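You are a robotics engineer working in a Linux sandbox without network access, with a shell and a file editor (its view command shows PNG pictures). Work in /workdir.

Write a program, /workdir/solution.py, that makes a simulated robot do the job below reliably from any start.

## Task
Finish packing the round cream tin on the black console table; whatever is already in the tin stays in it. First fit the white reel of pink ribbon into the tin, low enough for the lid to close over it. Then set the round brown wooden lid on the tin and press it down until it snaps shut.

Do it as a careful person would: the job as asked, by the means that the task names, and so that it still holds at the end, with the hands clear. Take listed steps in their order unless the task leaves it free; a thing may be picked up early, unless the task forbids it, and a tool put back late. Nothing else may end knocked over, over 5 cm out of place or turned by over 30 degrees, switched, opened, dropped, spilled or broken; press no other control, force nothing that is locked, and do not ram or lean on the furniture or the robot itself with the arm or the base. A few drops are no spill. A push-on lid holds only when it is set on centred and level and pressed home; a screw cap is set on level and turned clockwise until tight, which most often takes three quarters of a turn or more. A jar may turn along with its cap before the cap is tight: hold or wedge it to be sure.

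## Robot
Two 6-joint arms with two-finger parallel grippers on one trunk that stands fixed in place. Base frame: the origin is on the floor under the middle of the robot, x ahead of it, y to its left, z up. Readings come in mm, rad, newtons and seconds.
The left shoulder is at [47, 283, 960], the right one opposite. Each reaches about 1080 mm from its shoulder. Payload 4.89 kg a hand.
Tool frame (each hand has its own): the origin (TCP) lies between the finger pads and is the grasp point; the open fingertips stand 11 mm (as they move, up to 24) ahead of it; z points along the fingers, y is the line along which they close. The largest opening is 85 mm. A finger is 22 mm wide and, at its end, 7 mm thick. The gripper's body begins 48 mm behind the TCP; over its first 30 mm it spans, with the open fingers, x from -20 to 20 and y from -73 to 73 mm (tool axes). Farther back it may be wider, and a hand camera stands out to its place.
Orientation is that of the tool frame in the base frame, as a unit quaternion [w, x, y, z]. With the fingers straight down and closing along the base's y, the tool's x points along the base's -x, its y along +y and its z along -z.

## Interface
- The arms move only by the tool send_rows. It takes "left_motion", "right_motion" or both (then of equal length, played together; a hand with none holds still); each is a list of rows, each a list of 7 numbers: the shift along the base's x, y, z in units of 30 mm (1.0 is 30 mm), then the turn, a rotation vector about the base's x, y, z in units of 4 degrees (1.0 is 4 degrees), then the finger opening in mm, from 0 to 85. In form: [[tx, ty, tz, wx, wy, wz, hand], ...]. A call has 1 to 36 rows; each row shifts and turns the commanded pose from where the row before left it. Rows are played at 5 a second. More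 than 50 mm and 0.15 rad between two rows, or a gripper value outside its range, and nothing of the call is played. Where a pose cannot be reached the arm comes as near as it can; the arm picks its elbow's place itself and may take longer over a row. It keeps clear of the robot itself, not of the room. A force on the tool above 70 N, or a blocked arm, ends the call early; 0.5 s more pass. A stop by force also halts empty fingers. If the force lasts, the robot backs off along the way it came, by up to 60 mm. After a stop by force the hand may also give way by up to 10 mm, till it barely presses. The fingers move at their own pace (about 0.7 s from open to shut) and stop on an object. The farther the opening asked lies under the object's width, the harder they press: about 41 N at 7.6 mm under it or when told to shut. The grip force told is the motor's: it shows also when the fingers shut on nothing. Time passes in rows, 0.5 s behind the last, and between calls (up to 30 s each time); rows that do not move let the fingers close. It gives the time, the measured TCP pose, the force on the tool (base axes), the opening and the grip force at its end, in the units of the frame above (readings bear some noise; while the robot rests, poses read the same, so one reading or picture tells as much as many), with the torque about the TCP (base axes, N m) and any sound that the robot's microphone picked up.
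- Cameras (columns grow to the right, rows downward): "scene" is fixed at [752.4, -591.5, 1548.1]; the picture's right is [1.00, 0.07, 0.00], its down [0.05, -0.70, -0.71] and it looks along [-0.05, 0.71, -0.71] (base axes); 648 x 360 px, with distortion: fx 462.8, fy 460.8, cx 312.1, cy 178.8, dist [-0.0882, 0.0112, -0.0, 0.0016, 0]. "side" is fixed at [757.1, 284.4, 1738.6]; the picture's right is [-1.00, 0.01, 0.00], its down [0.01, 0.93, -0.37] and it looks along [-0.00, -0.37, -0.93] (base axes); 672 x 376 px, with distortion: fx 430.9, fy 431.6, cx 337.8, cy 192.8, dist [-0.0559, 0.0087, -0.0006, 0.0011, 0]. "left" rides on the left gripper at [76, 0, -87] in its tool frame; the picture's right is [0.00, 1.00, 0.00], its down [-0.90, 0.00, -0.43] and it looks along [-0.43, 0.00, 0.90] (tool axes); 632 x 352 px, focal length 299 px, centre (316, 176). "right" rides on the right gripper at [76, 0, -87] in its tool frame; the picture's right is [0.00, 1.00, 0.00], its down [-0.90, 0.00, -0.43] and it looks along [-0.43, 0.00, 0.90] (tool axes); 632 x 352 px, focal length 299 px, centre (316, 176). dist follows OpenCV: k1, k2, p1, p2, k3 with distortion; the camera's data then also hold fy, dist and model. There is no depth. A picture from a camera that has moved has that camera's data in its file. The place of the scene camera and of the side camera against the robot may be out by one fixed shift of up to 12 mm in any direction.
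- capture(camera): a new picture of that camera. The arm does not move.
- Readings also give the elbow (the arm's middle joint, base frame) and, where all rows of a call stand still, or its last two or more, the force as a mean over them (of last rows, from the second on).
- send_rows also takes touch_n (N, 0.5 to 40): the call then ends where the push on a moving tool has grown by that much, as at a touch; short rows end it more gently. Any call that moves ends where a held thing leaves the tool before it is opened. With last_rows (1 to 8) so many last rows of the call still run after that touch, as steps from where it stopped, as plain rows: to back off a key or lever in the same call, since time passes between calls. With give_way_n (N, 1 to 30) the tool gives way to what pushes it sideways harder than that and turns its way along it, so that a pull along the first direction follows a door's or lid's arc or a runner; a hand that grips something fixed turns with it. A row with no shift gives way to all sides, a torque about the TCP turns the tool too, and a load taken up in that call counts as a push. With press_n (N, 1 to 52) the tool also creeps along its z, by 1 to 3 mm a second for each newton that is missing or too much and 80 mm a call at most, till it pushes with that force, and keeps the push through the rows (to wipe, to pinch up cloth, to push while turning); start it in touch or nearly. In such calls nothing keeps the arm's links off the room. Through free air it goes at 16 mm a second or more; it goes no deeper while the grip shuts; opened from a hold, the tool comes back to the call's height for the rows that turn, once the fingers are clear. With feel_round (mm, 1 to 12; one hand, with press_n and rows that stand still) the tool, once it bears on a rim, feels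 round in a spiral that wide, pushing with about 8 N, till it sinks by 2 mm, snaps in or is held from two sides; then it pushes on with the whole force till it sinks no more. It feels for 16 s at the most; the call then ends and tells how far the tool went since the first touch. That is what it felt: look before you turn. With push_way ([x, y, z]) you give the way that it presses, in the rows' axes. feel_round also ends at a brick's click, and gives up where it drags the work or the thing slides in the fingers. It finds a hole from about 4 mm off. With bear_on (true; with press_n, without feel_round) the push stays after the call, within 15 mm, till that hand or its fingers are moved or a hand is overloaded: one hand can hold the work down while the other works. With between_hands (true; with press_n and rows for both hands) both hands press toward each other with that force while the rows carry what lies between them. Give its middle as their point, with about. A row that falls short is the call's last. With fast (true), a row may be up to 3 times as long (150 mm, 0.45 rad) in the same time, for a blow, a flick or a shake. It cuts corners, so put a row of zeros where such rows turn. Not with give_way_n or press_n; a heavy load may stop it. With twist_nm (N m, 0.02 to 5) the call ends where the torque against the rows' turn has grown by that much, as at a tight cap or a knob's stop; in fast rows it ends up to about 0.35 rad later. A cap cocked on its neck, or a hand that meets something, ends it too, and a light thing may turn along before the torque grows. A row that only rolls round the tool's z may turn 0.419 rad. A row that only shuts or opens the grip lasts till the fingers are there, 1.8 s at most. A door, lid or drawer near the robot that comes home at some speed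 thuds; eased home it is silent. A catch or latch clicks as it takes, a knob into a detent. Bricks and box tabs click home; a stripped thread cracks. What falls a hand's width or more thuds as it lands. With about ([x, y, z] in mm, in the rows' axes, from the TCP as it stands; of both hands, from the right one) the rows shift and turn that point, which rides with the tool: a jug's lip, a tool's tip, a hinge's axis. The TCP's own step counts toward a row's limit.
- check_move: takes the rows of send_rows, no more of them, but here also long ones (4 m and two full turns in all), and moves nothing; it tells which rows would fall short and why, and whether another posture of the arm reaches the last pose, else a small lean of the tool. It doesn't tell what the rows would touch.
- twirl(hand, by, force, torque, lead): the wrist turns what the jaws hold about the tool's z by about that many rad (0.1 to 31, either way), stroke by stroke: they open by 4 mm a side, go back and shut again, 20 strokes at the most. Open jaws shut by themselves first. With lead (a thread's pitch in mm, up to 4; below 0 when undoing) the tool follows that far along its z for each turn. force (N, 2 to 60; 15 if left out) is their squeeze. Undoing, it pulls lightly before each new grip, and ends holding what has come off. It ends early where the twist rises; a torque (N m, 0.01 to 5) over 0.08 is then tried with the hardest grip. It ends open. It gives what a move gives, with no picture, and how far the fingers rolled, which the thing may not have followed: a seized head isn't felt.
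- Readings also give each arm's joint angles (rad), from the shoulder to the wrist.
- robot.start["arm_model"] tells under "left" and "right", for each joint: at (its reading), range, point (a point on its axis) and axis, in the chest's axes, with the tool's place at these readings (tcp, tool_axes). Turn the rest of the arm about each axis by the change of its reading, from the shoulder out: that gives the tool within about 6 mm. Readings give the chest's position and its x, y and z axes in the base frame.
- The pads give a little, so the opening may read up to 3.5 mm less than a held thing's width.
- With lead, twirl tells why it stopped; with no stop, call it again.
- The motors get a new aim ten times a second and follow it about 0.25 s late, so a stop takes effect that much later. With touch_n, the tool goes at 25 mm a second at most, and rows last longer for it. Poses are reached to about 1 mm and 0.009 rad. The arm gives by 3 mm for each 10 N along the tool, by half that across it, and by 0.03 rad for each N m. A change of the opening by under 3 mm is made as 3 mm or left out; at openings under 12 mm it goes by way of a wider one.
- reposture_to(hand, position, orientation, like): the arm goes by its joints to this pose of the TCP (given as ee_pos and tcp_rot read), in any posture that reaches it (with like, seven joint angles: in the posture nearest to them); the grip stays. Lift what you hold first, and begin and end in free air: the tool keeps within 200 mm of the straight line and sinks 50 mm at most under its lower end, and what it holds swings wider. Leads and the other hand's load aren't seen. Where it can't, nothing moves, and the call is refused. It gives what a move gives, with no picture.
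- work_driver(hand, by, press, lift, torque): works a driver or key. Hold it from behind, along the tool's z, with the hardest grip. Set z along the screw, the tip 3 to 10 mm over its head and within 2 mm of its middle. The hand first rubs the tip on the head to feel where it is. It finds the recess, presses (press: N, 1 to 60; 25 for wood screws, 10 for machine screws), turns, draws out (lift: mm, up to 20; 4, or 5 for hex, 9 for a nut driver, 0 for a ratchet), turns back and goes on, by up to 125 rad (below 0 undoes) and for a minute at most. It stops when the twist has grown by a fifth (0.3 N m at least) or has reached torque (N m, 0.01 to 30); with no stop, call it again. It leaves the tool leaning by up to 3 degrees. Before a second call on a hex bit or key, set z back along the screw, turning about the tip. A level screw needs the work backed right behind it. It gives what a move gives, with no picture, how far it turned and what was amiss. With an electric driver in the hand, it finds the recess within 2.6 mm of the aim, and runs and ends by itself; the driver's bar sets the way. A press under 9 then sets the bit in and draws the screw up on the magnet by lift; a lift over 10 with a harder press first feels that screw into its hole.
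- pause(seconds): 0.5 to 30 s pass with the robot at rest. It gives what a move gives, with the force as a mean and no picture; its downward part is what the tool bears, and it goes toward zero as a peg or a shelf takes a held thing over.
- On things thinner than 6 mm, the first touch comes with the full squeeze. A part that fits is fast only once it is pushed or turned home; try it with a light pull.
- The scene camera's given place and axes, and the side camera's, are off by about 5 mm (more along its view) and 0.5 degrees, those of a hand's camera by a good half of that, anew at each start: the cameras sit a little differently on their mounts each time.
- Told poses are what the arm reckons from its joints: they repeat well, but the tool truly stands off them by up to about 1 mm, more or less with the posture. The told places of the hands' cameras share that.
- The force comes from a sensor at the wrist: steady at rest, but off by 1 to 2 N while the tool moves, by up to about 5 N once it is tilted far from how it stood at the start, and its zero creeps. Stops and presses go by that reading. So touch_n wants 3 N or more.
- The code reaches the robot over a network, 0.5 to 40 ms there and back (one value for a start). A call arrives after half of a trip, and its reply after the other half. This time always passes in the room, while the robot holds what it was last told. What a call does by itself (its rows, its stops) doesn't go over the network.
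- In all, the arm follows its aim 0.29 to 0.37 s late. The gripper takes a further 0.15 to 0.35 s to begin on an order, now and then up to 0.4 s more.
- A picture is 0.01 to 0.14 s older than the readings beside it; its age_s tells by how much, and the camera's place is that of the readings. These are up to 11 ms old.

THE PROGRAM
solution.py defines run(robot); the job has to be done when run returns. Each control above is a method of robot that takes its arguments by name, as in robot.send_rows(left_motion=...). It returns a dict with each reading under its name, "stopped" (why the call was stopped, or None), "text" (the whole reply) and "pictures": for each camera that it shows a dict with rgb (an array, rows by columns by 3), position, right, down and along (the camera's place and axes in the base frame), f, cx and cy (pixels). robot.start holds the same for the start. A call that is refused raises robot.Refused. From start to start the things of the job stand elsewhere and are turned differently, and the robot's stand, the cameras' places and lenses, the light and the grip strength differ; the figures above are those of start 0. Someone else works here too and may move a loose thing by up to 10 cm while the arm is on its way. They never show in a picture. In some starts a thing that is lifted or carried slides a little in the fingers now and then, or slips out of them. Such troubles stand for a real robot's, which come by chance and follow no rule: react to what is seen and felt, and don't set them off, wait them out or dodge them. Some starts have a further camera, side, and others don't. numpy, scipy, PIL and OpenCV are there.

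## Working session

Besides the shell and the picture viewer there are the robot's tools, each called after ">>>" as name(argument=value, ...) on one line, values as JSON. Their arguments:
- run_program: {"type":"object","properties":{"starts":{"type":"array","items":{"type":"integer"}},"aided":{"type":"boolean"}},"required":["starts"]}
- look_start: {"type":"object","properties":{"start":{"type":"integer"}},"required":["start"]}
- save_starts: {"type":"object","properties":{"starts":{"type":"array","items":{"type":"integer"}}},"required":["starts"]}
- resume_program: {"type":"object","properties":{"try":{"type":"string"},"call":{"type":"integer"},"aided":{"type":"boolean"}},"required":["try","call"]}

Start 0 reads:
time_s: 0.0
left_ee_pos: [505.5, 241.8, 1076.4]
left_tcp_rot: [0.0, 0.0, 1.0, 0.0]
left_force: [0.0, 0.0, 0.0]
left_ft_torque: [0.0, 0.0, 0.0]
left_grip_width: 85.2
left_grasp_force: 0.0
left_joint angles: [0.098, -0.061, 0.0, 1.801, 1.74, 1.571, 0.098]
left_elbow: [34.0, 415.9, 1384.1]
right_ee_pos: [500.1, -253.0, 1104.3]
right_tcp_rot: [0.0, 0.0, 1.0, 0.0]
right_force: [0.0, 0.0, 0.0]
right_ft_torque: [0.0, 0.0, 0.0]
right_grip_width: 85.2
right_grasp_force: 0.2
right_joint angles: [0.073, -0.093, 0.0, 1.758, 1.665, 1.571, 0.073]
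right_elbow: [20.0, -416.0, 1383.1]
chest position: [-0.1, -0.0, 960.0]
chest axes: [[1.0, 0.0, 0.0], [0.0, 1.0, 0.0], [0.0, 0.0, 1.0]]
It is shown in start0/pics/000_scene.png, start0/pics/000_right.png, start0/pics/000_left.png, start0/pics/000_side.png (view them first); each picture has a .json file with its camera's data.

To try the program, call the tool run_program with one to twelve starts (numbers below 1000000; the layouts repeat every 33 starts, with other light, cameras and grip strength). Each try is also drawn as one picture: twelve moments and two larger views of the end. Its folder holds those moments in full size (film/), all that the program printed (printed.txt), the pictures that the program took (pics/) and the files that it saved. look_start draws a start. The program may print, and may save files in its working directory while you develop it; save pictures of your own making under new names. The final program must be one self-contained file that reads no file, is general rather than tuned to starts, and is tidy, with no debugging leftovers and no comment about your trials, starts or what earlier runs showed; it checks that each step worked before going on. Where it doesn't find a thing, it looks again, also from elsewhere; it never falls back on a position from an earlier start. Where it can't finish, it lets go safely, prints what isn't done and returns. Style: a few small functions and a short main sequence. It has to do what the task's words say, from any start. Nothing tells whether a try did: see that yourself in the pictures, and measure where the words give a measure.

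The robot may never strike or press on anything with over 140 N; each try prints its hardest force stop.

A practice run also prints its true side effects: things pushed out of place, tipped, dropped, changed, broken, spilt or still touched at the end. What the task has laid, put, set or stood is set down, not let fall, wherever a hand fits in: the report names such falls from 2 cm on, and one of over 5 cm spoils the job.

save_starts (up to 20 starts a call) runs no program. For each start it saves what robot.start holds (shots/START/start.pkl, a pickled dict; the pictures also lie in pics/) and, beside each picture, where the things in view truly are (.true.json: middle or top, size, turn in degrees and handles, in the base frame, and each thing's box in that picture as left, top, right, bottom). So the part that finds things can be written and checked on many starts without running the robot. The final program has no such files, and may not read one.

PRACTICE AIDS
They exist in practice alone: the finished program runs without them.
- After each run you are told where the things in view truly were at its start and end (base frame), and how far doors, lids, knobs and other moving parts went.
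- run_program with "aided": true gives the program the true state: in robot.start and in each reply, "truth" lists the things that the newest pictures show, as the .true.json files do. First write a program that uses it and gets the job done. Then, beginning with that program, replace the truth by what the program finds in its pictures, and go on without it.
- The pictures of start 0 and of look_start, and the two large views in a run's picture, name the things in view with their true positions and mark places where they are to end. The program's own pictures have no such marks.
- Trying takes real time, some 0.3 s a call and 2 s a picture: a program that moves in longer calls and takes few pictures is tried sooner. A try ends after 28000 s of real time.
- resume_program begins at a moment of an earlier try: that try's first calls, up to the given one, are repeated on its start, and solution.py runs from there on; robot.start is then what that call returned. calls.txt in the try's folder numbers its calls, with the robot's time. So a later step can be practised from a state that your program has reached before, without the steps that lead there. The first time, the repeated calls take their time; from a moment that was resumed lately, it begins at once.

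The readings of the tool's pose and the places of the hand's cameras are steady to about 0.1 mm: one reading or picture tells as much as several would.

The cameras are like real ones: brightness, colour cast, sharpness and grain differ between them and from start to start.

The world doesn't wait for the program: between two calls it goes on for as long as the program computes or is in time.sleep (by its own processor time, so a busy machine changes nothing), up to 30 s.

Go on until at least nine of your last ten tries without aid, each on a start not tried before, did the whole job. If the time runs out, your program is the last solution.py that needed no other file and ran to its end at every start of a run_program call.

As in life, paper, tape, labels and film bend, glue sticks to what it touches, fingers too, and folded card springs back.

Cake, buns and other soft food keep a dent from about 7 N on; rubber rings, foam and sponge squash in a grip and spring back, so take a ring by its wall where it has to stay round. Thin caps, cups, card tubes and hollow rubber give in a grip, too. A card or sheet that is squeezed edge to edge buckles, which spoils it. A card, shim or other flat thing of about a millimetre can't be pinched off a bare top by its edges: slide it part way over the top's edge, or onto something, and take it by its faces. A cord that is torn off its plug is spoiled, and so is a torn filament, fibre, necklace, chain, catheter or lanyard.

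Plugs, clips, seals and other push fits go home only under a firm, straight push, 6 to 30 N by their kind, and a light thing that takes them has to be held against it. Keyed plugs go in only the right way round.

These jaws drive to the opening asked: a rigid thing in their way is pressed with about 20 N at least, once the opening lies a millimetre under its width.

```bash
cd /workdir; ls -laR . | head -50; cat start0/pics/*.json; python3 -c "import numpy, scipy, cv2, PIL; print(numpy.__version__, scipy.__version__, cv2.__version__)"; nproc; free -g
```

```text
.:
total 16
drwxr-xr-x  4 agent agent 4096 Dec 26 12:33 .
drwxr-xr-x 22 root  root  4096 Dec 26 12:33 ..
drwxr-xr-x  2 agent agent 4096 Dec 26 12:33 pics
drwxr-xr-x  3 agent agent 4096 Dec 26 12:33 start0

./pics:
total 8
drwxr-xr-x 2 agent agent 4096 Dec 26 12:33 .
drwxr-xr-x 4 agent agent 4096 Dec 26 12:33 ..

./start0:
total 12
drwxr-xr-x 3 agent agent 4096 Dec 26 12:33 .
drwxr-xr-x 4 agent agent 4096 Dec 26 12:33 ..
drwxr-xr-x 2 agent agent 4096 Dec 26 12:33 pics

./start0/pics:
total 1436
drwxr-xr-x 2 agent agent   4096 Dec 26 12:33 .
drwxr-xr-x 3 agent agent   4096 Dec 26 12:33 ..
-rw-r--r-- 1 agent agent    192 Jan  1  1970 000_left.json
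-rw-r--r-- 1 agent agent 368081 Jan  1  1970 000_left.png
-rw-r--r-- 1 agent agent    193 Jan  1  1970 000_right.json
-rw-r--r-- 1 agent agent 346541 Jan  1  1970 000_right.png
-rw-r--r-- 1 agent agent    272 Jan  1  1970 000_scene.json
-rw-r--r-- 1 agent agent 343199 Jan  1  1970 000_scene.png
-rw-r--r-- 1 agent agent    274 Jan  1  1970 000_side.json
-rw-r--r-- 1 agent agent 384682 Jan  1  1970 000_side.png
{"position": [429.0, 242.2, 1163.3], "right": [-0.0016, 1.0, 0.0006], "down": [0.9029, 0.0012, 0.4297], "along": [0.4297, 0.0012, -0.903], "f": 299.2, "cx": 316.0, "cy": 176.0, "age_s": 0.099}{"position": [423.4, -253.0, 1191.0], "right": [-0.001, 1.0, 0.0007], "down": [0.9027, 0.0006, 0.4303], "along": [0.4303, 0.0011, -0.9027], "f": 299.2, "cx": 316.0, "cy": 176.0, "age_s": 0.109}{"position": [752.4, -591.5, 1548.1], "right": [0.9979, 0.0655, 0.0], "down": [0.0462, -0.7038, -0.7089], "along": [-0.0464, 0.7073, -0.7053], "f": 462.8, "cx": 312.1, "cy": 178.8, "fy": 460.8, "dist": [-0.0882, 0.0112, -0.0, 0.0016, 0], "model": "radial", "age_s": 0.124}{"position": [757.1, 284.4, 1738.6], "right": [-0.9999, 0.0116, 0.0], "down": [0.0108, 0.9293, -0.3691], "along": [-0.0043, -0.369, -0.9294], "f": 430.9, "cx": 337.8, "cy": 192.8, "fy": 431.6, "dist": [-0.0559, 0.0087, -0.0006, 0.0011, 0], "model": "radial", "age_s": 0.099}2.3.5 1.16.1 4.12.0
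2
               total        used        free      shared  buff/cache   available
Mem:               3           0           3           0           0           3
Swap:              0           0           0
```

View /workdir/start0/pics/000_scene.png

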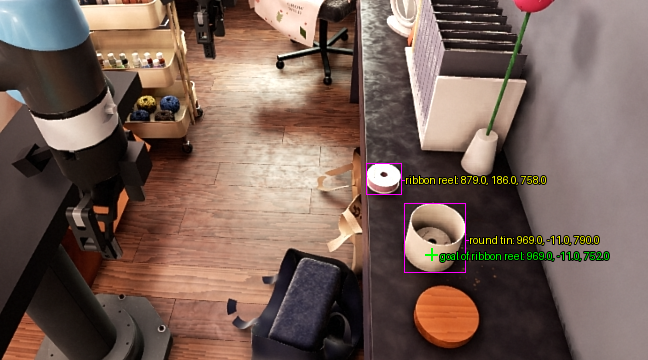

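View /workdir/start0/pics/000_side.png

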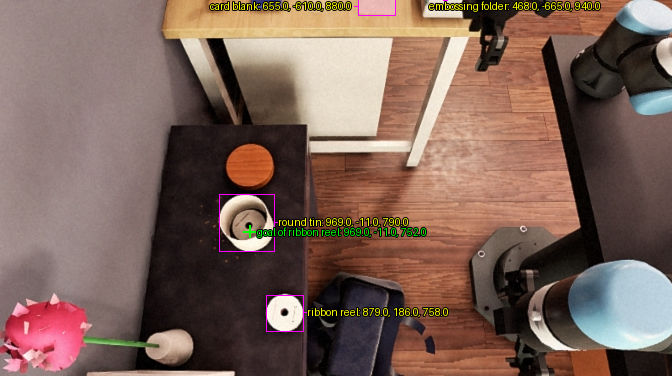

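View /workdir/start0/pics/000_left.png

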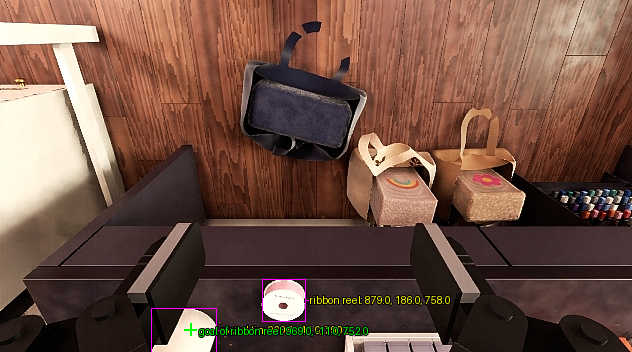

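View /workdir/start0/pics/000_right.png

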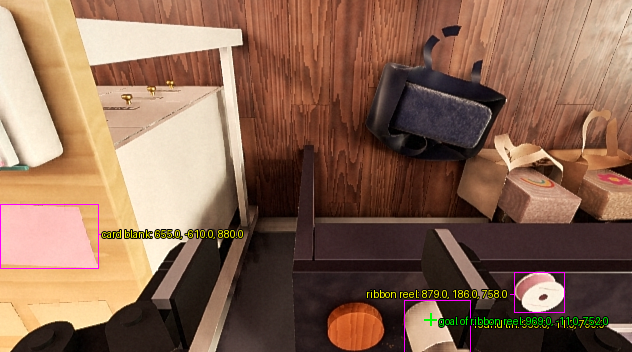

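>>> save_starts(starts=[0,1,2,3,4,5,6,7,8,9,10,11,12,13,14,15,16,17,18,19])

```text
shots/0: start.pkl, pics/000_scene.true.json, pics/000_right.true.json, pics/000_left.true.json, pics/000_side.true.json
shots/1: start.pkl, pics/000_scene.true.json, pics/000_right.true.json, pics/000_left.true.json, pics/000_side.true.json
shots/2: start.pkl, pics/000_scene.true.json, pics/000_right.true.json, pics/000_left.true.json, pics/000_side.true.json
shots/3: start.pkl, pics/000_scene.true.json, pics/000_right.true.json, pics/000_left.true.json, pics/000_side.true.json
shots/4: start.pkl, pics/000_scene.true.json, pics/000_right.true.json, pics/000_left.true.json, pics/000_side.true.json
shots/5: start.pkl, pics/000_scene.true.json, pics/000_right.true.json, pics/000_left.true.json, pics/000_side.true.json
shots/6: start.pkl, pics/000_scene.true.json, pics/000_right.true.json, pics/000_left.true.json, pics/000_side.true.json
shots/7: start.pkl, pics/000_scene.true.json, pics/000_right.true.json, pics/000_left.true.json, pics/000_side.true.json
shots/8: start.pkl, pics/000_scene.true.json, pics/000_right.true.json, pics/000_left.true.json, pics/000_side.true.json
shots/9: start.pkl, pics/000_scene.true.json, pics/000_right.true.json, pics/000_left.true.json, pics/000_side.true.json
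shots/10: start.pkl, pics/000_scene.true.json, pics/000_right.true.json, pics/000_left.true.json, pics/000_side.true.json
shots/11: start.pkl, pics/000_scene.true.json, pics/000_right.true.json, pics/000_left.true.json, pics/000_side.true.json
shots/12: start.pkl, pics/000_scene.true.json, pics/000_right.true.json, pics/000_left.true.json, pics/000_side.true.json
shots/13: start.pkl, pics/000_scene.true.json, pics/000_right.true.json, pics/000_left.true.json, pics/000_side.true.json
shots/14: start.pkl, pics/000_scene.true.json, pics/000_right.true.json, pics/000_left.true.json, pics/000_side.true.json
shots/15: start.pkl, pics/000_scene.true.json, pics/000_right.true.json, pics/000_left.true.json, pics/000_side.true.json
shots/16: start.pkl, pics/000_scene.true.json, pics/000_right.true.json, pics/000_left.true.json, pics/000_side.true.json
shots/17: start.pkl, pics/000_scene.true.json, pics/000_right.true.json, pics/000_left.true.json, pics/000_side.true.json
shots/18: start.pkl, pics/000_scene.true.json, pics/000_right.true.json, pics/000_left.true.json, pics/000_side.true.json
shots/19: start.pkl, pics/000_scene.true.json, pics/000_right.true.json, pics/000_left.true.json, pics/000_side.true.json
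```

>>> save_starts(starts=[20,21,22,23,24,25,26,27,28,29,30,31,32,33,34,35,36,37,38,39])

```text
shots/20: start.pkl, pics/000_scene.true.json, pics/000_right.true.json, pics/000_left.true.json, pics/000_side.true.json
shots/21: start.pkl, pics/000_scene.true.json, pics/000_right.true.json, pics/000_left.true.json, pics/000_side.true.json
shots/22: start.pkl, pics/000_scene.true.json, pics/000_right.true.json, pics/000_left.true.json, pics/000_side.true.json
shots/23: start.pkl, pics/000_scene.true.json, pics/000_right.true.json, pics/000_left.true.json, pics/000_side.true.json
shots/24: start.pkl, pics/000_scene.true.json, pics/000_right.true.json, pics/000_left.true.json, pics/000_side.true.json
shots/25: start.pkl, pics/000_scene.true.json, pics/000_right.true.json, pics/000_left.true.json, pics/000_side.true.json
shots/26: start.pkl, pics/000_scene.true.json, pics/000_right.true.json, pics/000_left.true.json, pics/000_side.true.json
shots/27: start.pkl, pics/000_scene.true.json, pics/000_right.true.json, pics/000_left.true.json, pics/000_side.true.json
shots/28: start.pkl, pics/000_scene.true.json, pics/000_right.true.json, pics/000_left.true.json, pics/000_side.true.json
shots/29: start.pkl, pics/000_scene.true.json, pics/000_right.true.json, pics/000_left.true.json, pics/000_side.true.json
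shots/30: start.pkl, pics/000_scene.true.json, pics/000_right.true.json, pics/000_left.true.json, pics/000_side.true.json
shots/31: start.pkl, pics/000_scene.true.json, pics/000_right.true.json, pics/000_left.true.json, pics/000_side.true.json
shots/32: start.pkl, pics/000_scene.true.json, pics/000_right.true.json, pics/000_left.true.json, pics/000_side.true.json
shots/33: start.pkl, pics/000_scene.true.json, pics/000_right.true.json, pics/000_left.true.json, pics/000_side.true.json
shots/34: start.pkl, pics/000_scene.true.json, pics/000_right.true.json, pics/000_left.true.json, pics/000_side.true.json
shots/35: start.pkl, pics/000_scene.true.json, pics/000_right.true.json, pics/000_left.true.json, pics/000_side.true.json
shots/36: start.pkl, pics/000_scene.true.json, pics/000_right.true.json, pics/000_left.true.json, pics/000_side.true.json
shots/37: start.pkl, pics/000_scene.true.json, pics/000_right.true.json, pics/000_left.true.json, pics/000_side.true.json
shots/38: start.pkl, pics/000_scene.true.json, pics/000_right.true.json, pics/000_left.true.json, pics/000_side.true.json
shots/39: start.pkl, pics/000_scene.true.json, pics/000_right.true.json, pics/000_left.true.json, pics/000_side.true.json
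```

```bash
cd /workdir; ls -R shots/0 shots/1; cat shots/0/pics/000_scene.true.json; echo; cat shots/1/pics/000_scene.true.json; python3 -c "
import pickle
d=pickle.load(open('shots/0/start.pkl','rb'))
for k,v in d.items():
    if k=='pictures':
        for c,p in v.items(): print(c,{a:(b if a!='rgb' else b.shape) for a,b in p.items()})
    else: print(k,v)
"
```

```text
shots/0:
pics
start.pkl

shots/0/pics:
000_left.json
000_left.png
000_left.true.json
000_right.json
000_right.png
000_right.true.json
000_scene.json
000_scene.png
000_scene.true.json
000_side.json
000_side.png
000_side.true.json

shots/1:
pics
start.pkl

shots/1/pics:
000_left.json
000_left.png
000_left.true.json
000_right.json
000_right.png
000_right.true.json
000_scene.json
000_scene.png
000_scene.true.json
000_side.json
000_side.png
000_side.true.json
{"time_s": 0.0, "things": [{"name": "ribbon reel", "centre": [879.0, 186.0, 758.0], "size": [77.0, 77.0, 26.0], "yaw": 81.0, "tilt": 0, "foot_top_z": [745.0, 771.0], "box": [366, 163, 401, 194]}, {"name": "round tin", "centre": [969.0, -11.0, 790.0], "size": [108.0, 108.0, 90.0], "yaw": 48.0, "tilt": 0, "foot_top_z": [745.0, 835.0], "box": [404, 203, 465, 272]}, {"name": "embossing folder", "centre": [468.0, -665.0, 940.0], "handles": [[425.0, -556.0, 958.0]], "moves": "turns", "axis": [0.0, 1.0, 0.0], "pivot": [531.0, -670.0, 939.0], "now": -0.0, "shut_open": [0.0, 105.0]}, {"name": "card blank", "centre": [655.0, -610.0, 880.0], "size": [130.0, 95.0, 1.0], "yaw": -93.0, "tilt": 0, "foot_top_z": [880.0, 881.0]}]}
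{"time_s": 0.0, "things": [{"name": "ribbon reel", "centre": [806.0, 51.0, 758.0], "size": [77.0, 77.0, 26.0], "yaw": 76.0, "tilt": 0, "foot_top_z": [745.0, 771.0], "box": [349, 226, 380, 257]}, {"name": "round tin", "centre": [961.0, 9.0, 790.0], "size": [108.0, 108.0, 90.0], "yaw": -14.0, "tilt": 0, "foot_top_z": [745.0, 835.0], "box": [393, 243, 448, 301]}, {"name": "card blank", "centre": [555.0, -610.0, 880.0], "size": [130.0, 95.0, 1.0], "yaw": -93.0, "tilt": 0, "foot_top_z": [880.0, 881.0]}, {"name": "embossing folder", "centre": [368.0, -665.0, 940.0], "handles": [[325.0, -556.0, 958.0]], "moves": "turns", "axis": [0.0, 1.0, 0.0], "pivot": [431.0, -670.0, 939.0], "now": -0.0, "shut_open": [0.0, 105.0], "box": [-12, 342, 38, 368]}]}stopped None
text time_s: 0.0
left_ee_pos: [505.5, 241.8, 1076.4]
left_tcp_rot: [0.0, 0.0, 1.0, 0.0]
left_force: [0.0, 0.0, 0.0]
left_ft_torque: [0.0, 0.0, 0.0]
left_grip_width: 85.2
left_grasp_force: 0.0
left_joint angles: [0.098, -0.061, 0.0, 1.801, 1.74, 1.571, 0.098]
left_elbow: [34.0, 415.9, 1384.1]
right_ee_pos: [500.1, -253.0, 1104.3]
right_tcp_rot: [0.0, 0.0, 1.0, 0.0]
right_force: [0.0, 0.0, 0.0]
right_ft_torque: [0.0, 0.0, 0.0]
right_grip_width: 85.2
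right_grasp_force: 0.2
right_joint angles: [0.073, -0.093, 0.0, 1.758, 1.665, 1.571, 0.073]
right_elbow: [20.0, -416.0, 1383.1]
chest position: [-0.1, -0.0, 960.0]
chest axes: [[1.0, 0.0, 0.0], [0.0, 1.0, 0.0], [0.0, 0.0, 1.0]]
time_s 0.0
left_ee_pos [505.5, 241.8, 1076.4]
left_tcp_rot [0.0, 0.0, 1.0, 0.0]
left_force [0.0, 0.0, 0.0]
left_ft_torque [0.0, 0.0, 0.0]
left_grip_width 85.2
left_grasp_force 0.0
left_joint angles [0.098, -0.061, 0.0, 1.801, 1.74, 1.571, 0.098]
left_elbow [34.0, 415.9, 1384.1]
right_ee_pos [500.1, -253.0, 1104.3]
right_tcp_rot [0.0, 0.0, 1.0, 0.0]
right_force [0.0, 0.0, 0.0]
right_ft_torque [0.0, 0.0, 0.0]
right_grip_width 85.2
right_grasp_force 0.2
right_joint angles [0.073, -0.093, 0.0, 1.758, 1.665, 1.571, 0.073]
right_elbow [20.0, -416.0, 1383.1]
chest position [-0.1, -0.0, 960.0]
chest axes [[1.0, 0.0, 0.0], [0.0, 1.0, 0.0], [0.0, 0.0, 1.0]]
scene {'position': array([ 752.4, -591.5, 1548.1]), 'right': array([0.9979, 0.0655, 0.    ]), 'down': array([ 0.0462, -0.7038, -0.7089]), 'along': array([-0.0464,  0.7073, -0.7053]), 'f': 462.8, 'cx': 312.1, 'cy': 178.8, 'fy': 460.8, 'dist': array([-0.0882,  0.0112, -0.    ,  0.0016,  0.    ]), 'model': 'radial', 'age_s': 0.124, 'rgb': (360, 648, 3)}
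right {'position': array([ 423.4, -253. , 1191. ]), 'right': array([-1.e-03,  1.e+00,  7.e-04]), 'down': array([9.027e-01, 6.000e-04, 4.303e-01]), 'along': array([ 0.4303,  0.0011, -0.9027]), 'f': 299.2, 'cx': 316.0, 'cy': 176.0, 'age_s': 0.109, 'rgb': (352, 632, 3)}
left {'position': array([ 429. ,  242.2, 1163.3]), 'right': array([-1.6e-03,  1.0e+00,  6.0e-04]), 'down': array([0.9029, 0.0012, 0.4297]), 'along': array([ 0.4297,  0.0012, -0.903 ]), 'f': 299.2, 'cx': 316.0, 'cy': 176.0, 'age_s': 0.099, 'rgb': (352, 632, 3)}
side {'position': array([ 757.1,  284.4, 1738.6]), 'right': array([-0.9999,  0.0116,  0.    ]), 'down': array([ 0.0108,  0.9293, -0.3691]), 'along': array([-0.0043, -0.369 , -0.9294]), 'f': 430.9, 'cx': 337.8, 'cy': 192.8, 'fy': 431.6, 'dist': array([-0.0559,  0.0087, -0.0006,  0.0011,  0.    ]), 'model': 'radial', 'age_s': 0.099, 'rgb': (376, 672, 3)}
arm_model {'left': {'at': [0.09721, -0.06056, 0.0, 1.80031, 1.73992, 1.57062, 0.09739], 'range': [[-2.96706, 2.96706], [-1.65806, 1.95477], [0.0, 0.0], [0.03491, 2.86234], [-1.15192, 4.76475], [-2.96706, 2.96706], [-3.05433, 3.05433]], 'point': [[60.0, 420.0, 0.0], [46.6, 282.6, 0.0], [46.6, 282.6, 0.0], [33.7, 415.5, 424.2], [418.3, 378.0, 358.3], [406.0, 251.6, 358.3], [505.5, 241.9, 258.3]], 'axis': [[0.0, 0.0, -1.0], [0.097, 0.9953, 0.0], [0.0, 0.0, 0.0], [0.097, 0.9953, 0.0], [-0.097, -0.9953, 0.0], [0.9953, -0.097, 0.0001], [-0.0001, 0.0002, 1.0]], 'slides': [False, False, False, False, False, False, False], 'tcp': [505.5, 241.9, 116.3], 'tool_axes': [[-1.0, -0.0002, -0.0001], [-0.0002, 1.0, -0.0002], [0.0001, -0.0002, -1.0]]}, 'right': {'at': [0.07365, -0.09233, 0.0, 1.75737, 1.66557, 1.5708, 0.074], 'range': [[-2.96706, 2.96706], [-1.65806, 1.95477], [0.0, 0.0], [0.03491, 2.86234], [-1.15192, 4.76475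], [-2.96706, 2.96706], [-3.05433, 3.05433]], 'point': [[60.0, -420.0, 0.0], [49.8, -282.4, 0.0], [49.8, -282.4, 0.0], [20.4, -415.9, 423.2], [409.6, -387.2, 386.3], [400.3, -260.5, 386.3], [500.1, -253.1, 286.4]], 'axis': [[0.0, 0.0, 1.0], [-0.0737, 0.9973, 0.0], [0.0, 0.0, 0.0], [-0.0737, 0.9973, 0.0], [0.0737, -0.9973, 0.0], [-0.9973, -0.0737, -0.0005], [0.0005, 0.0001, -1.0]], 'slides': [False, False, False, False, False, False, False], 'tcp': [500.1, -253.1, 144.3], 'tool_axes': [[-1.0, 0.0003, -0.0005], [0.0003, 1.0, 0.0001], [0.0005, 0.0001, -1.0]]}}
```

```bash
cd /workdir; mkdir -p tmp; cat > tmp/ov.py <<'E'
import pickle,json,numpy as np,cv2
ims=[]
for s in range(40):
    d=pickle.load(open(f'shots/{s}/start.pkl','rb'))
    T={}
    for c in d['pictures']:
        for t in json.load(open(f'shots/{s}/pics/000_{c}.true.json'))['things']:
            T[t['name']]=t
    print(s,list(d['pictures']),d['left_ee_pos'],d['right_ee_pos'],d['chest position'],d['pictures']['scene']['position'])
    for n,t in T.items():
        if n in('card blank','embossing folder'):continue
        print('    ',n,t['centre'],t.get('size'),t.get('tilt'),t.get('foot_top_z'))
    im=d['pictures']['scene']['rgb'].copy()
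    im=cv2.resize(im,(648,360))
    cv2.putText(im,str(s),(5,25),0,0.9,(0,255,0),2)
    ims.append(im)
for k in range(0,40,12):
    g=ims[k:k+12]
    while len(g)<12:g.append(np.zeros_like(ims[0]))
    cv2.imwrite(f'tmp/ov{k//12}.png',np.vstack([np.hstack(g[i:i+3]) for i in range(0,12,3)])[...,::-1])
E
python3 tmp/ov.py
```

```text
0 ['scene', 'right', 'left', 'side'] [505.5, 241.8, 1076.4] [500.1, -253.0, 1104.3] [-0.1, -0.0, 960.0] [ 752.4 -591.5 1548.1]
     ribbon reel [879.0, 186.0, 758.0] [77.0, 77.0, 26.0] 0 [745.0, 771.0]
     round tin [969.0, -11.0, 790.0] [108.0, 108.0, 90.0] 0 [745.0, 835.0]
1 ['scene', 'right', 'left', 'side'] [601.3, 301.3, 1153.0] [497.4, -259.8, 1074.6] [0.2, 0.3, 960.1] [ 891.  -450.7 1640.4]
     ribbon reel [806.0, 51.0, 758.0] [77.0, 77.0, 26.0] 0 [745.0, 771.0]
     round tin [961.0, 9.0, 790.0] [108.0, 108.0, 90.0] 0 [745.0, 835.0]
2 ['scene', 'right', 'left', 'side'] [535.5, 274.0, 1099.7] [610.0, -254.7, 1149.8] [0.0, 0.1, 959.9] [ 695.7  511.3 1639.3]
     ribbon reel [866.0, 115.0, 758.0] [77.0, 77.0, 26.0] 0 [745.0, 771.0]
     round tin [1054.0, 69.0, 790.0] [108.0, 108.0, 90.0] 0 [745.0, 835.0]
3 ['scene', 'right', 'left', 'side'] [586.0, 321.8, 1132.3] [640.4, -292.8, 1076.6] [-0.1, -0.2, 960.2] [ 830.8  484.8 1625.6]
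     ribbon reel [811.0, 231.0, 758.0] [77.0, 77.0, 26.0] 0 [745.0, 771.0]
     round tin [847.0, 47.0, 790.0] [108.0, 108.0, 90.0] 0 [745.0, 835.0]
     round tin lid [880.0, -220.0, 757.0] [119.0, 116.0, 25.0] 0 [745.0, 770.0]
     kraft gift tag [705.0, -660.0, 881.0] [115.0, 70.0, 2.0] 0 [880.0, 881.0]
4 ['scene', 'right', 'left', 'side'] [505.8, 339.3, 1137.0] [467.8, -78.6, 1152.4] [0.0, -0.1, 960.0] [ 786.9  733.  1593. ]
     ribbon reel [795.0, 405.0, 758.0] [77.0, 77.0, 26.0] 0 [745.0, 771.0]
     round tin [1018.0, 166.0, 790.0] [108.0, 108.0, 90.0] 0 [745.0, 835.0]
5 ['scene', 'right', 'left', 'side'] [567.4, 307.4, 1148.2] [605.5, -227.7, 1134.5] [0.1, -0.1, 960.0] [ 978.8 -700.6 1375.8]
     ribbon reel [932.0, 277.0, 758.0] [77.0, 77.0, 26.0] 0 [745.0, 771.0]
     round tin [1064.0, 126.0, 790.0] [108.0, 108.0, 90.0] 0 [745.0, 835.0]
6 ['scene', 'right', 'left', 'side'] [493.2, 266.7, 1125.4] [654.3, -335.7, 1068.9] [-0.1, -0.2, 959.9] [ 908.8 -688.6 1422. ]
     ribbon reel [835.0, 328.0, 758.0] [77.0, 77.0, 26.0] 0 [745.0, 771.0]
     round tin [956.0, -13.0, 790.0] [108.0, 108.0, 90.0] 0 [745.0, 835.0]
     kraft gift tag [755.0, -610.0, 881.0] [115.0, 70.0, 2.0] 0 [880.0, 881.0]
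     ink pad [895.0, -620.0, 887.0] [116.0, 80.0, 14.0] 0 [880.0, 894.0]
     embosser bed [420.0, -670.0, 930.0] None None None
     round tin lid [930.0, -170.0, 757.0] [119.0, 116.0, 25.0] 0 [745.0, 770.0]
7 ['scene', 'right', 'left', 'side'] [538.6, 155.1, 1090.9] [618.0, -297.5, 1061.5] [0.0, -0.0, 960.1] [ 927.3 -531.6 1623.9]
     ribbon reel [833.0, 88.0, 758.0] [77.0, 77.0, 26.0] 0 [745.0, 771.0]
     round tin [1015.0, -30.0, 790.0] [108.0, 108.0, 90.0] 0 [745.0, 835.0]
     kraft gift tag [755.0, -660.0, 881.0] [115.0, 70.0, 2.0] 0 [880.0, 881.0]
     round tin lid [930.0, -220.0, 757.0] [119.0, 116.0, 25.0] 0 [745.0, 770.0]
8 ['scene', 'right', 'left', 'side'] [552.6, 329.6, 1071.7] [526.1, -193.3, 1050.2] [0.2, -0.1, 959.9] [ 840.   747.3 1378.5]
     ribbon reel [873.0, 257.0, 758.0] [77.0, 77.0, 26.0] 0 [745.0, 771.0]
     round tin [970.0, 53.0, 790.0] [108.0, 108.0, 90.0] 0 [745.0, 835.0]
9 ['scene', 'right', 'left', 'side'] [598.6, 256.1, 1106.3] [602.1, -183.5, 1125.4] [0.0, -0.2, 960.2] [ 934.   574.  1590.2]
     ribbon reel [802.0, 345.0, 758.0] [77.0, 77.0, 26.0] 0 [745.0, 771.0]
     round tin [965.0, 85.0, 790.0] [108.0, 108.0, 90.0] 0 [745.0, 835.0]
     paper flower vase [1020.0, 260.0, 996.0] [85.0, 85.0, 503.0] 0 [745.0, 1248.0]
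10 ['scene', 'right', 'left', 'side'] [545.2, 129.8, 1146.0] [512.7, -226.4, 1146.7] [-0.0, 0.2, 960.0] [ 761.5  513.2 1554.3]
     ribbon reel [860.0, -37.0, 758.0] [77.0, 77.0, 26.0] 0 [745.0, 771.0]
     round tin [1013.0, -75.0, 790.0] [108.0, 108.0, 90.0] 0 [745.0, 835.0]
11 ['scene', 'right', 'left', 'side'] [685.4, 383.8, 1075.3] [530.0, -181.2, 1120.3] [-0.0, 0.0, 959.9] [ 837.7 -500.2 1560.7]
     ribbon reel [782.0, 359.0, 758.0] [77.0, 77.0, 26.0] 0 [745.0, 771.0]
     round tin [978.0, 71.0, 790.0] [108.0, 108.0, 90.0] 0 [745.0, 835.0]
     ring binder [990.0, 650.0, 887.0] [44.0, 190.0, 260.0] 0 [757.0, 1017.0]
     paper flower vase [1020.0, 260.0, 996.0] [85.0, 85.0, 503.0] 0 [745.0, 1248.0]
     binder rack [990.0, 564.0, 855.0] [512.0, 211.0, 220.0] 0 [745.0, 965.0]
12 ['scene', 'right', 'left', 'side'] [530.2, 288.3, 1100.0] [540.1, -148.3, 1154.0] [0.1, 0.0, 960.1] [ 905.4 -455.4 1568. ]
     ribbon reel [908.0, 180.0, 758.0] [77.0, 77.0, 26.0] 0 [745.0, 771.0]
     round tin [965.0, 50.0, 790.0] [108.0, 108.0, 90.0] 0 [745.0, 835.0]
13 ['scene', 'right', 'left', 'side'] [657.7, 385.1, 1082.2] [539.8, -151.4, 1061.0] [0.1, -0.1, 959.9] [ 892.7  607.2 1539.3]
     ribbon reel [874.0, 230.0, 758.0] [77.0, 77.0, 26.0] 0 [745.0, 771.0]
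     round tin [923.0, 53.0, 790.0] [108.0, 108.0, 90.0] 0 [745.0, 835.0]
     ring binder [1040.0, 507.0, 887.0] [44.0, 190.0, 260.0] 0 [757.0, 1017.0]
     paper flower vase [1070.0, 260.0, 996.0] [85.0, 85.0, 503.0] 0 [745.0, 1248.0]
14 ['scene', 'right', 'left', 'side'] [632.1, 360.3, 1142.0] [585.5, -218.0, 1092.0] [-0.0, -0.2, 960.0] [ 898.5 -554.6 1494.6]
     ribbon reel [910.0, 290.0, 758.0] [77.0, 77.0, 26.0] 0 [745.0, 771.0]
     round tin [971.0, 95.0, 790.0] [108.0, 108.0, 90.0] 0 [745.0, 835.0]
     embosser bed [470.0, -620.0, 930.0] None None None
15 ['scene', 'right', 'left', 'side'] [556.3, 258.4, 1106.3] [570.8, -274.4, 1097.5] [-0.1, -0.1, 960.0] [ 978.6  470.1 1626.6]
     ribbon reel [825.0, 140.0, 758.0] [77.0, 77.0, 26.0] 0 [745.0, 771.0]
     round tin [1013.0, 38.0, 790.0] [108.0, 108.0, 90.0] 0 [745.0, 835.0]
16 ['scene', 'right', 'left', 'side'] [529.2, 186.0, 1118.5] [593.2, -270.3, 1071.4] [-0.2, 0.1, 960.1] [ 941.9  589.  1505.5]
     ribbon reel [832.0, 12.0, 758.0] [77.0, 77.0, 26.0] 0 [745.0, 771.0]
     round tin [1070.0, -113.0, 790.0] [108.0, 108.0, 90.0] 0 [745.0, 835.0]
     kraft gift tag [755.0, -610.0, 881.0] [115.0, 70.0, 2.0] 0 [880.0, 881.0]
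17 ['scene', 'right', 'left', 'side'] [491.0, 270.3, 1150.7] [545.2, -131.3, 1127.3] [0.1, -0.0, 960.2] [ 948.   664.5 1537.2]
     ribbon reel [827.0, 384.0, 758.0] [77.0, 77.0, 26.0] 0 [745.0, 771.0]
     round tin [856.0, 68.0, 790.0] [108.0, 108.0, 90.0] 0 [745.0, 835.0]
18 ['scene', 'right', 'left', 'side'] [692.7, 318.5, 1047.3] [536.9, -159.3, 1089.3] [-0.0, 0.0, 960.0] [ 914.4 -379.1 1579.5]
     ribbon reel [860.0, 65.0, 762.0] [77.0, 77.0, 26.0] 0 [749.0, 775.0]
     round tin [860.0, 65.0, 790.0] [108.0, 108.0, 90.0] 0 [745.0, 835.0]
     paper flower vase [1020.0, 260.0, 996.0] [85.0, 85.0, 503.0] 0 [745.0, 1248.0]
     ring binder [990.0, 602.0, 887.0] [44.0, 190.0, 260.0] 0 [757.0, 1017.0]
     binder rack [990.0, 564.0, 855.0] [512.0, 211.0, 220.0] 0 [745.0, 965.0]
19 ['scene', 'right', 'left', 'side'] [509.9, 233.3, 1154.9] [534.6, -167.0, 1120.9] [-0.1, 0.1, 960.0] [ 917.5 -565.1 1569.1]
     ribbon reel [859.0, 139.0, 758.0] [77.0, 77.0, 26.0] 0 [745.0, 771.0]
     round tin [1007.0, 30.0, 790.0] [108.0, 108.0, 90.0] 0 [745.0, 835.0]
20 ['scene', 'right', 'left', 'side'] [559.7, 280.5, 1091.6] [547.3, -118.5, 1150.7] [0.1, -0.3, 960.0] [ 848.5 -544.3 1466.4]
     ribbon reel [873.0, 367.0, 758.0] [77.0, 77.0, 26.0] 0 [745.0, 771.0]
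     round tin [951.0, 109.0, 790.0] [108.0, 108.0, 90.0] 0 [745.0, 835.0]
21 ['scene', 'right', 'left', 'side'] [686.5, 298.4, 1056.3] [554.1, -256.7, 1055.9] [-0.0, -0.0, 960.0] [ 973.7 -438.8 1638.4]
     ribbon reel [838.0, 242.0, 758.0] [77.0, 77.0, 26.0] 0 [745.0, 771.0]
     round tin [1014.0, -2.0, 790.0] [108.0, 108.0, 90.0] 0 [745.0, 835.0]
     paper flower vase [1070.0, 260.0, 996.0] [85.0, 85.0, 503.0] 0 [745.0, 1248.0]
     ring binder [1040.0, 507.0, 887.0] [44.0, 190.0, 260.0] 0 [757.0, 1017.0]
     kraft gift tag [755.0, -610.0, 881.0] [115.0, 70.0, 2.0] 0 [880.0, 881.0]
22 ['scene', 'right', 'left', 'side'] [511.3, 229.1, 1088.7] [594.1, -254.2, 1144.3] [-0.1, 0.1, 960.1] [ 854.3  674.8 1441.5]
     ribbon reel [875.0, 266.0, 758.0] [77.0, 77.0, 26.0] 0 [745.0, 771.0]
     round tin [948.0, 50.0, 790.0] [108.0, 108.0, 90.0] 0 [745.0, 835.0]
23 ['scene', 'right', 'left', 'side'] [551.7, 332.9, 1088.5] [638.6, -269.3, 1089.4] [0.0, -0.1, 960.0] [ 974.4  719.2 1429.7]
     ribbon reel [841.0, 333.0, 758.0] [77.0, 77.0, 26.0] 0 [745.0, 771.0]
     round tin [982.0, 79.0, 790.0] [108.0, 108.0, 90.0] 0 [745.0, 835.0]
     kraft gift tag [755.0, -560.0, 881.0] [115.0, 70.0, 2.0] 0 [880.0, 881.0]
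     embosser bed [420.0, -620.0, 930.0] None None None
     ink pad [895.0, -570.0, 887.0] [116.0, 80.0, 14.0] 0 [880.0, 894.0]
24 ['scene', 'right', 'left', 'side'] [544.9, 131.6, 1095.2] [516.2, -217.4, 1088.0] [0.1, -0.1, 960.0] [ 736.7 -676.9 1410.3]
     ribbon reel [858.0, 103.0, 758.0] [77.0, 77.0, 26.0] 0 [745.0, 771.0]
     round tin [991.0, -64.0, 790.0] [108.0, 108.0, 90.0] 0 [745.0, 835.0]
25 ['scene', 'right', 'left', 'side'] [581.0, 235.5, 1139.1] [637.1, -378.7, 1111.0] [0.1, -0.0, 960.0] [ 937.3  649.6 1428.8]
     ribbon reel [806.0, 220.0, 758.0] [77.0, 77.0, 26.0] 0 [745.0, 771.0]
     round tin [1020.0, -76.0, 790.0] [108.0, 108.0, 90.0] 0 [745.0, 835.0]
     kraft gift tag [705.0, -660.0, 881.0] [115.0, 70.0, 2.0] 0 [880.0, 881.0]
     ink pad [845.0, -670.0, 887.0] [116.0, 80.0, 14.0] 0 [880.0, 894.0]
26 ['scene', 'right', 'left', 'side'] [512.8, 226.4, 1114.3] [532.2, -176.4, 1080.4] [0.0, -0.0, 960.0] [ 970.2  522.2 1539. ]
     ribbon reel [856.0, 232.0, 758.0] [77.0, 77.0, 26.0] 0 [745.0, 771.0]
     round tin [880.0, -17.0, 790.0] [108.0, 108.0, 90.0] 0 [745.0, 835.0]
27 ['scene', 'right', 'left', 'side'] [523.5, 200.3, 1134.4] [524.5, -197.1, 1067.6] [-0.0, 0.1, 959.9] [ 654.7  677.3 1365.8]
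     ribbon reel [839.0, 208.0, 758.0] [77.0, 77.0, 26.0] 0 [745.0, 771.0]
     round tin [936.0, 40.0, 790.0] [108.0, 108.0, 90.0] 0 [745.0, 835.0]
28 ['scene', 'right', 'left', 'side'] [649.9, 331.7, 1081.8] [593.5, -201.4, 1088.7] [0.2, 0.1, 960.2] [ 895.8 -966.7 1546. ]
     ribbon reel [827.0, 240.0, 758.0] [77.0, 77.0, 26.0] 0 [745.0, 771.0]
     round tin [1079.0, 177.0, 790.0] [108.0, 108.0, 90.0] 0 [745.0, 835.0]
     paper flower vase [1070.0, 310.0, 996.0] [85.0, 85.0, 503.0] 0 [745.0, 1248.0]
     ring binder [1040.0, 415.0, 887.0] [44.0, 190.0, 260.0] 0 [757.0, 1017.0]
     kraft gift tag [755.0, -560.0, 881.0] [115.0, 70.0, 2.0] 0 [880.0, 881.0]
29 ['scene', 'right', 'left', 'side'] [643.5, 413.9, 1081.4] [530.5, -180.1, 1136.9] [-0.0, 0.0, 959.9] [ 562.4 -411.6 1605.6]
     ribbon reel [808.0, 263.0, 758.0] [77.0, 77.0, 26.0] 0 [745.0, 771.0]
     round tin [960.0, 104.0, 790.0] [108.0, 108.0, 90.0] 0 [745.0, 835.0]
     ring binder [990.0, 605.0, 887.0] [44.0, 190.0, 260.0] 0 [757.0, 1017.0]
     paper flower vase [1020.0, 310.0, 996.0] [85.0, 85.0, 503.0] 0 [745.0, 1248.0]
30 ['scene', 'right', 'left', 'side'] [531.1, 179.4, 1066.8] [623.0, -264.2, 1121.9] [-0.0, 0.0, 960.1] [ 869.7 -516.  1557.2]
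     ribbon reel [809.0, 165.0, 758.0] [77.0, 77.0, 26.0] 0 [745.0, 771.0]
     round tin [977.0, -57.0, 790.0] [108.0, 108.0, 90.0] 0 [745.0, 835.0]
     round tin lid [880.0, -220.0, 757.0] [119.0, 116.0, 25.0] 0 [745.0, 770.0]
31 ['scene', 'right', 'left', 'side'] [662.9, 252.0, 1080.6] [516.8, -216.0, 1133.0] [0.1, -0.0, 959.9] [ 920.1  585.4 1507.7]
     ribbon reel [790.0, 68.0, 758.0] [77.0, 77.0, 26.0] 0 [745.0, 771.0]
     round tin [928.0, -83.0, 790.0] [108.0, 108.0, 90.0] 0 [745.0, 835.0]
     paper flower vase [1020.0, 210.0, 996.0] [85.0, 85.0, 503.0] 0 [745.0, 1248.0]
     ring binder [990.0, 457.0, 887.0] [44.0, 190.0, 260.0] 0 [757.0, 1017.0]
32 ['scene', 'right', 'left', 'side'] [517.8, 214.2, 1124.9] [522.6, -200.9, 1152.6] [0.1, -0.1, 960.0] [ 800.4 -895.  1724. ]
     ribbon reel [814.0, 188.0, 758.0] [77.0, 77.0, 26.0] 0 [745.0, 771.0]
     round tin [1020.0, 73.0, 790.0] [108.0, 108.0, 90.0] 0 [745.0, 835.0]
33 ['scene', 'right', 'left', 'side'] [501.6, 249.1, 1124.4] [615.4, -305.8, 1088.9] [-0.1, 0.0, 960.0] [1013.8  592.7 1499.5]
     ribbon reel [879.0, 186.0, 758.0] [77.0, 77.0, 26.0] 0 [745.0, 771.0]
     round tin [969.0, -11.0, 790.0] [108.0, 108.0, 90.0] 0 [745.0, 835.0]
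     kraft gift tag [805.0, -610.0, 881.0] [115.0, 70.0, 2.0] 0 [880.0, 881.0]
     embosser bed [470.0, -670.0, 930.0] None None None
34 ['scene', 'right', 'left', 'side'] [524.3, 198.9, 1118.6] [522.3, -203.3, 1106.3] [0.1, -0.2, 960.0] [ 812.6 -517.3 1562.4]
     ribbon reel [806.0, 51.0, 758.0] [77.0, 77.0, 26.0] 0 [745.0, 771.0]
     round tin [961.0, 9.0, 790.0] [108.0, 108.0, 90.0] 0 [745.0, 835.0]
35 ['scene', 'right', 'left', 'side'] [510.0, 231.8, 1045.9] [535.8, -163.1, 1092.8] [0.2, -0.0, 959.9] [ 902.7 -714.4 1371.2]
     ribbon reel [866.0, 115.0, 758.0] [77.0, 77.0, 26.0] 0 [745.0, 771.0]
     round tin [1054.0, 69.0, 790.0] [108.0, 108.0, 90.0] 0 [745.0, 835.0]
36 ['scene', 'right', 'left', 'side'] [552.9, 278.8, 1076.1] [661.1, -310.2, 1086.2] [-0.1, 0.1, 959.9] [ 862.5  798.3 1771.6]
     ribbon reel [811.0, 231.0, 758.0] [77.0, 77.0, 26.0] 0 [745.0, 771.0]
     round tin [847.0, 47.0, 790.0] [108.0, 108.0, 90.0] 0 [745.0, 835.0]
     round tin lid [880.0, -220.0, 757.0] [119.0, 116.0, 25.0] 0 [745.0, 770.0]
     kraft gift tag [705.0, -660.0, 881.0] [115.0, 70.0, 2.0] 0 [880.0, 881.0]
37 ['scene', 'right', 'left', 'side'] [564.5, 434.5, 1128.1] [531.8, -176.6, 1067.0] [0.1, 0.1, 960.2] [ 529.9  584.2 1656.6]
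     ribbon reel [795.0, 405.0, 758.0] [77.0, 77.0, 26.0] 0 [745.0, 771.0]
     round tin [1018.0, 166.0, 790.0] [108.0, 108.0, 90.0] 0 [745.0, 835.0]
38 ['scene', 'right', 'left', 'side'] [646.2, 400.8, 1106.8] [532.2, -175.6, 1118.4] [0.0, 0.2, 960.0] [ 922.1  636.5 1665.4]
     ribbon reel [932.0, 277.0, 758.0] [77.0, 77.0, 26.0] 0 [745.0, 771.0]
     round tin [1064.0, 126.0, 790.0] [108.0, 108.0, 90.0] 0 [745.0, 835.0]
39 ['scene', 'right', 'left', 'side'] [586.1, 264.7, 1136.7] [535.2, -166.7, 1072.8] [-0.1, 0.0, 960.0] [ 903.9 -371.3 1611.1]
     ribbon reel [835.0, 328.0, 758.0] [77.0, 77.0, 26.0] 0 [745.0, 771.0]
     round tin [956.0, -13.0, 790.0] [108.0, 108.0, 90.0] 0 [745.0, 835.0]
```

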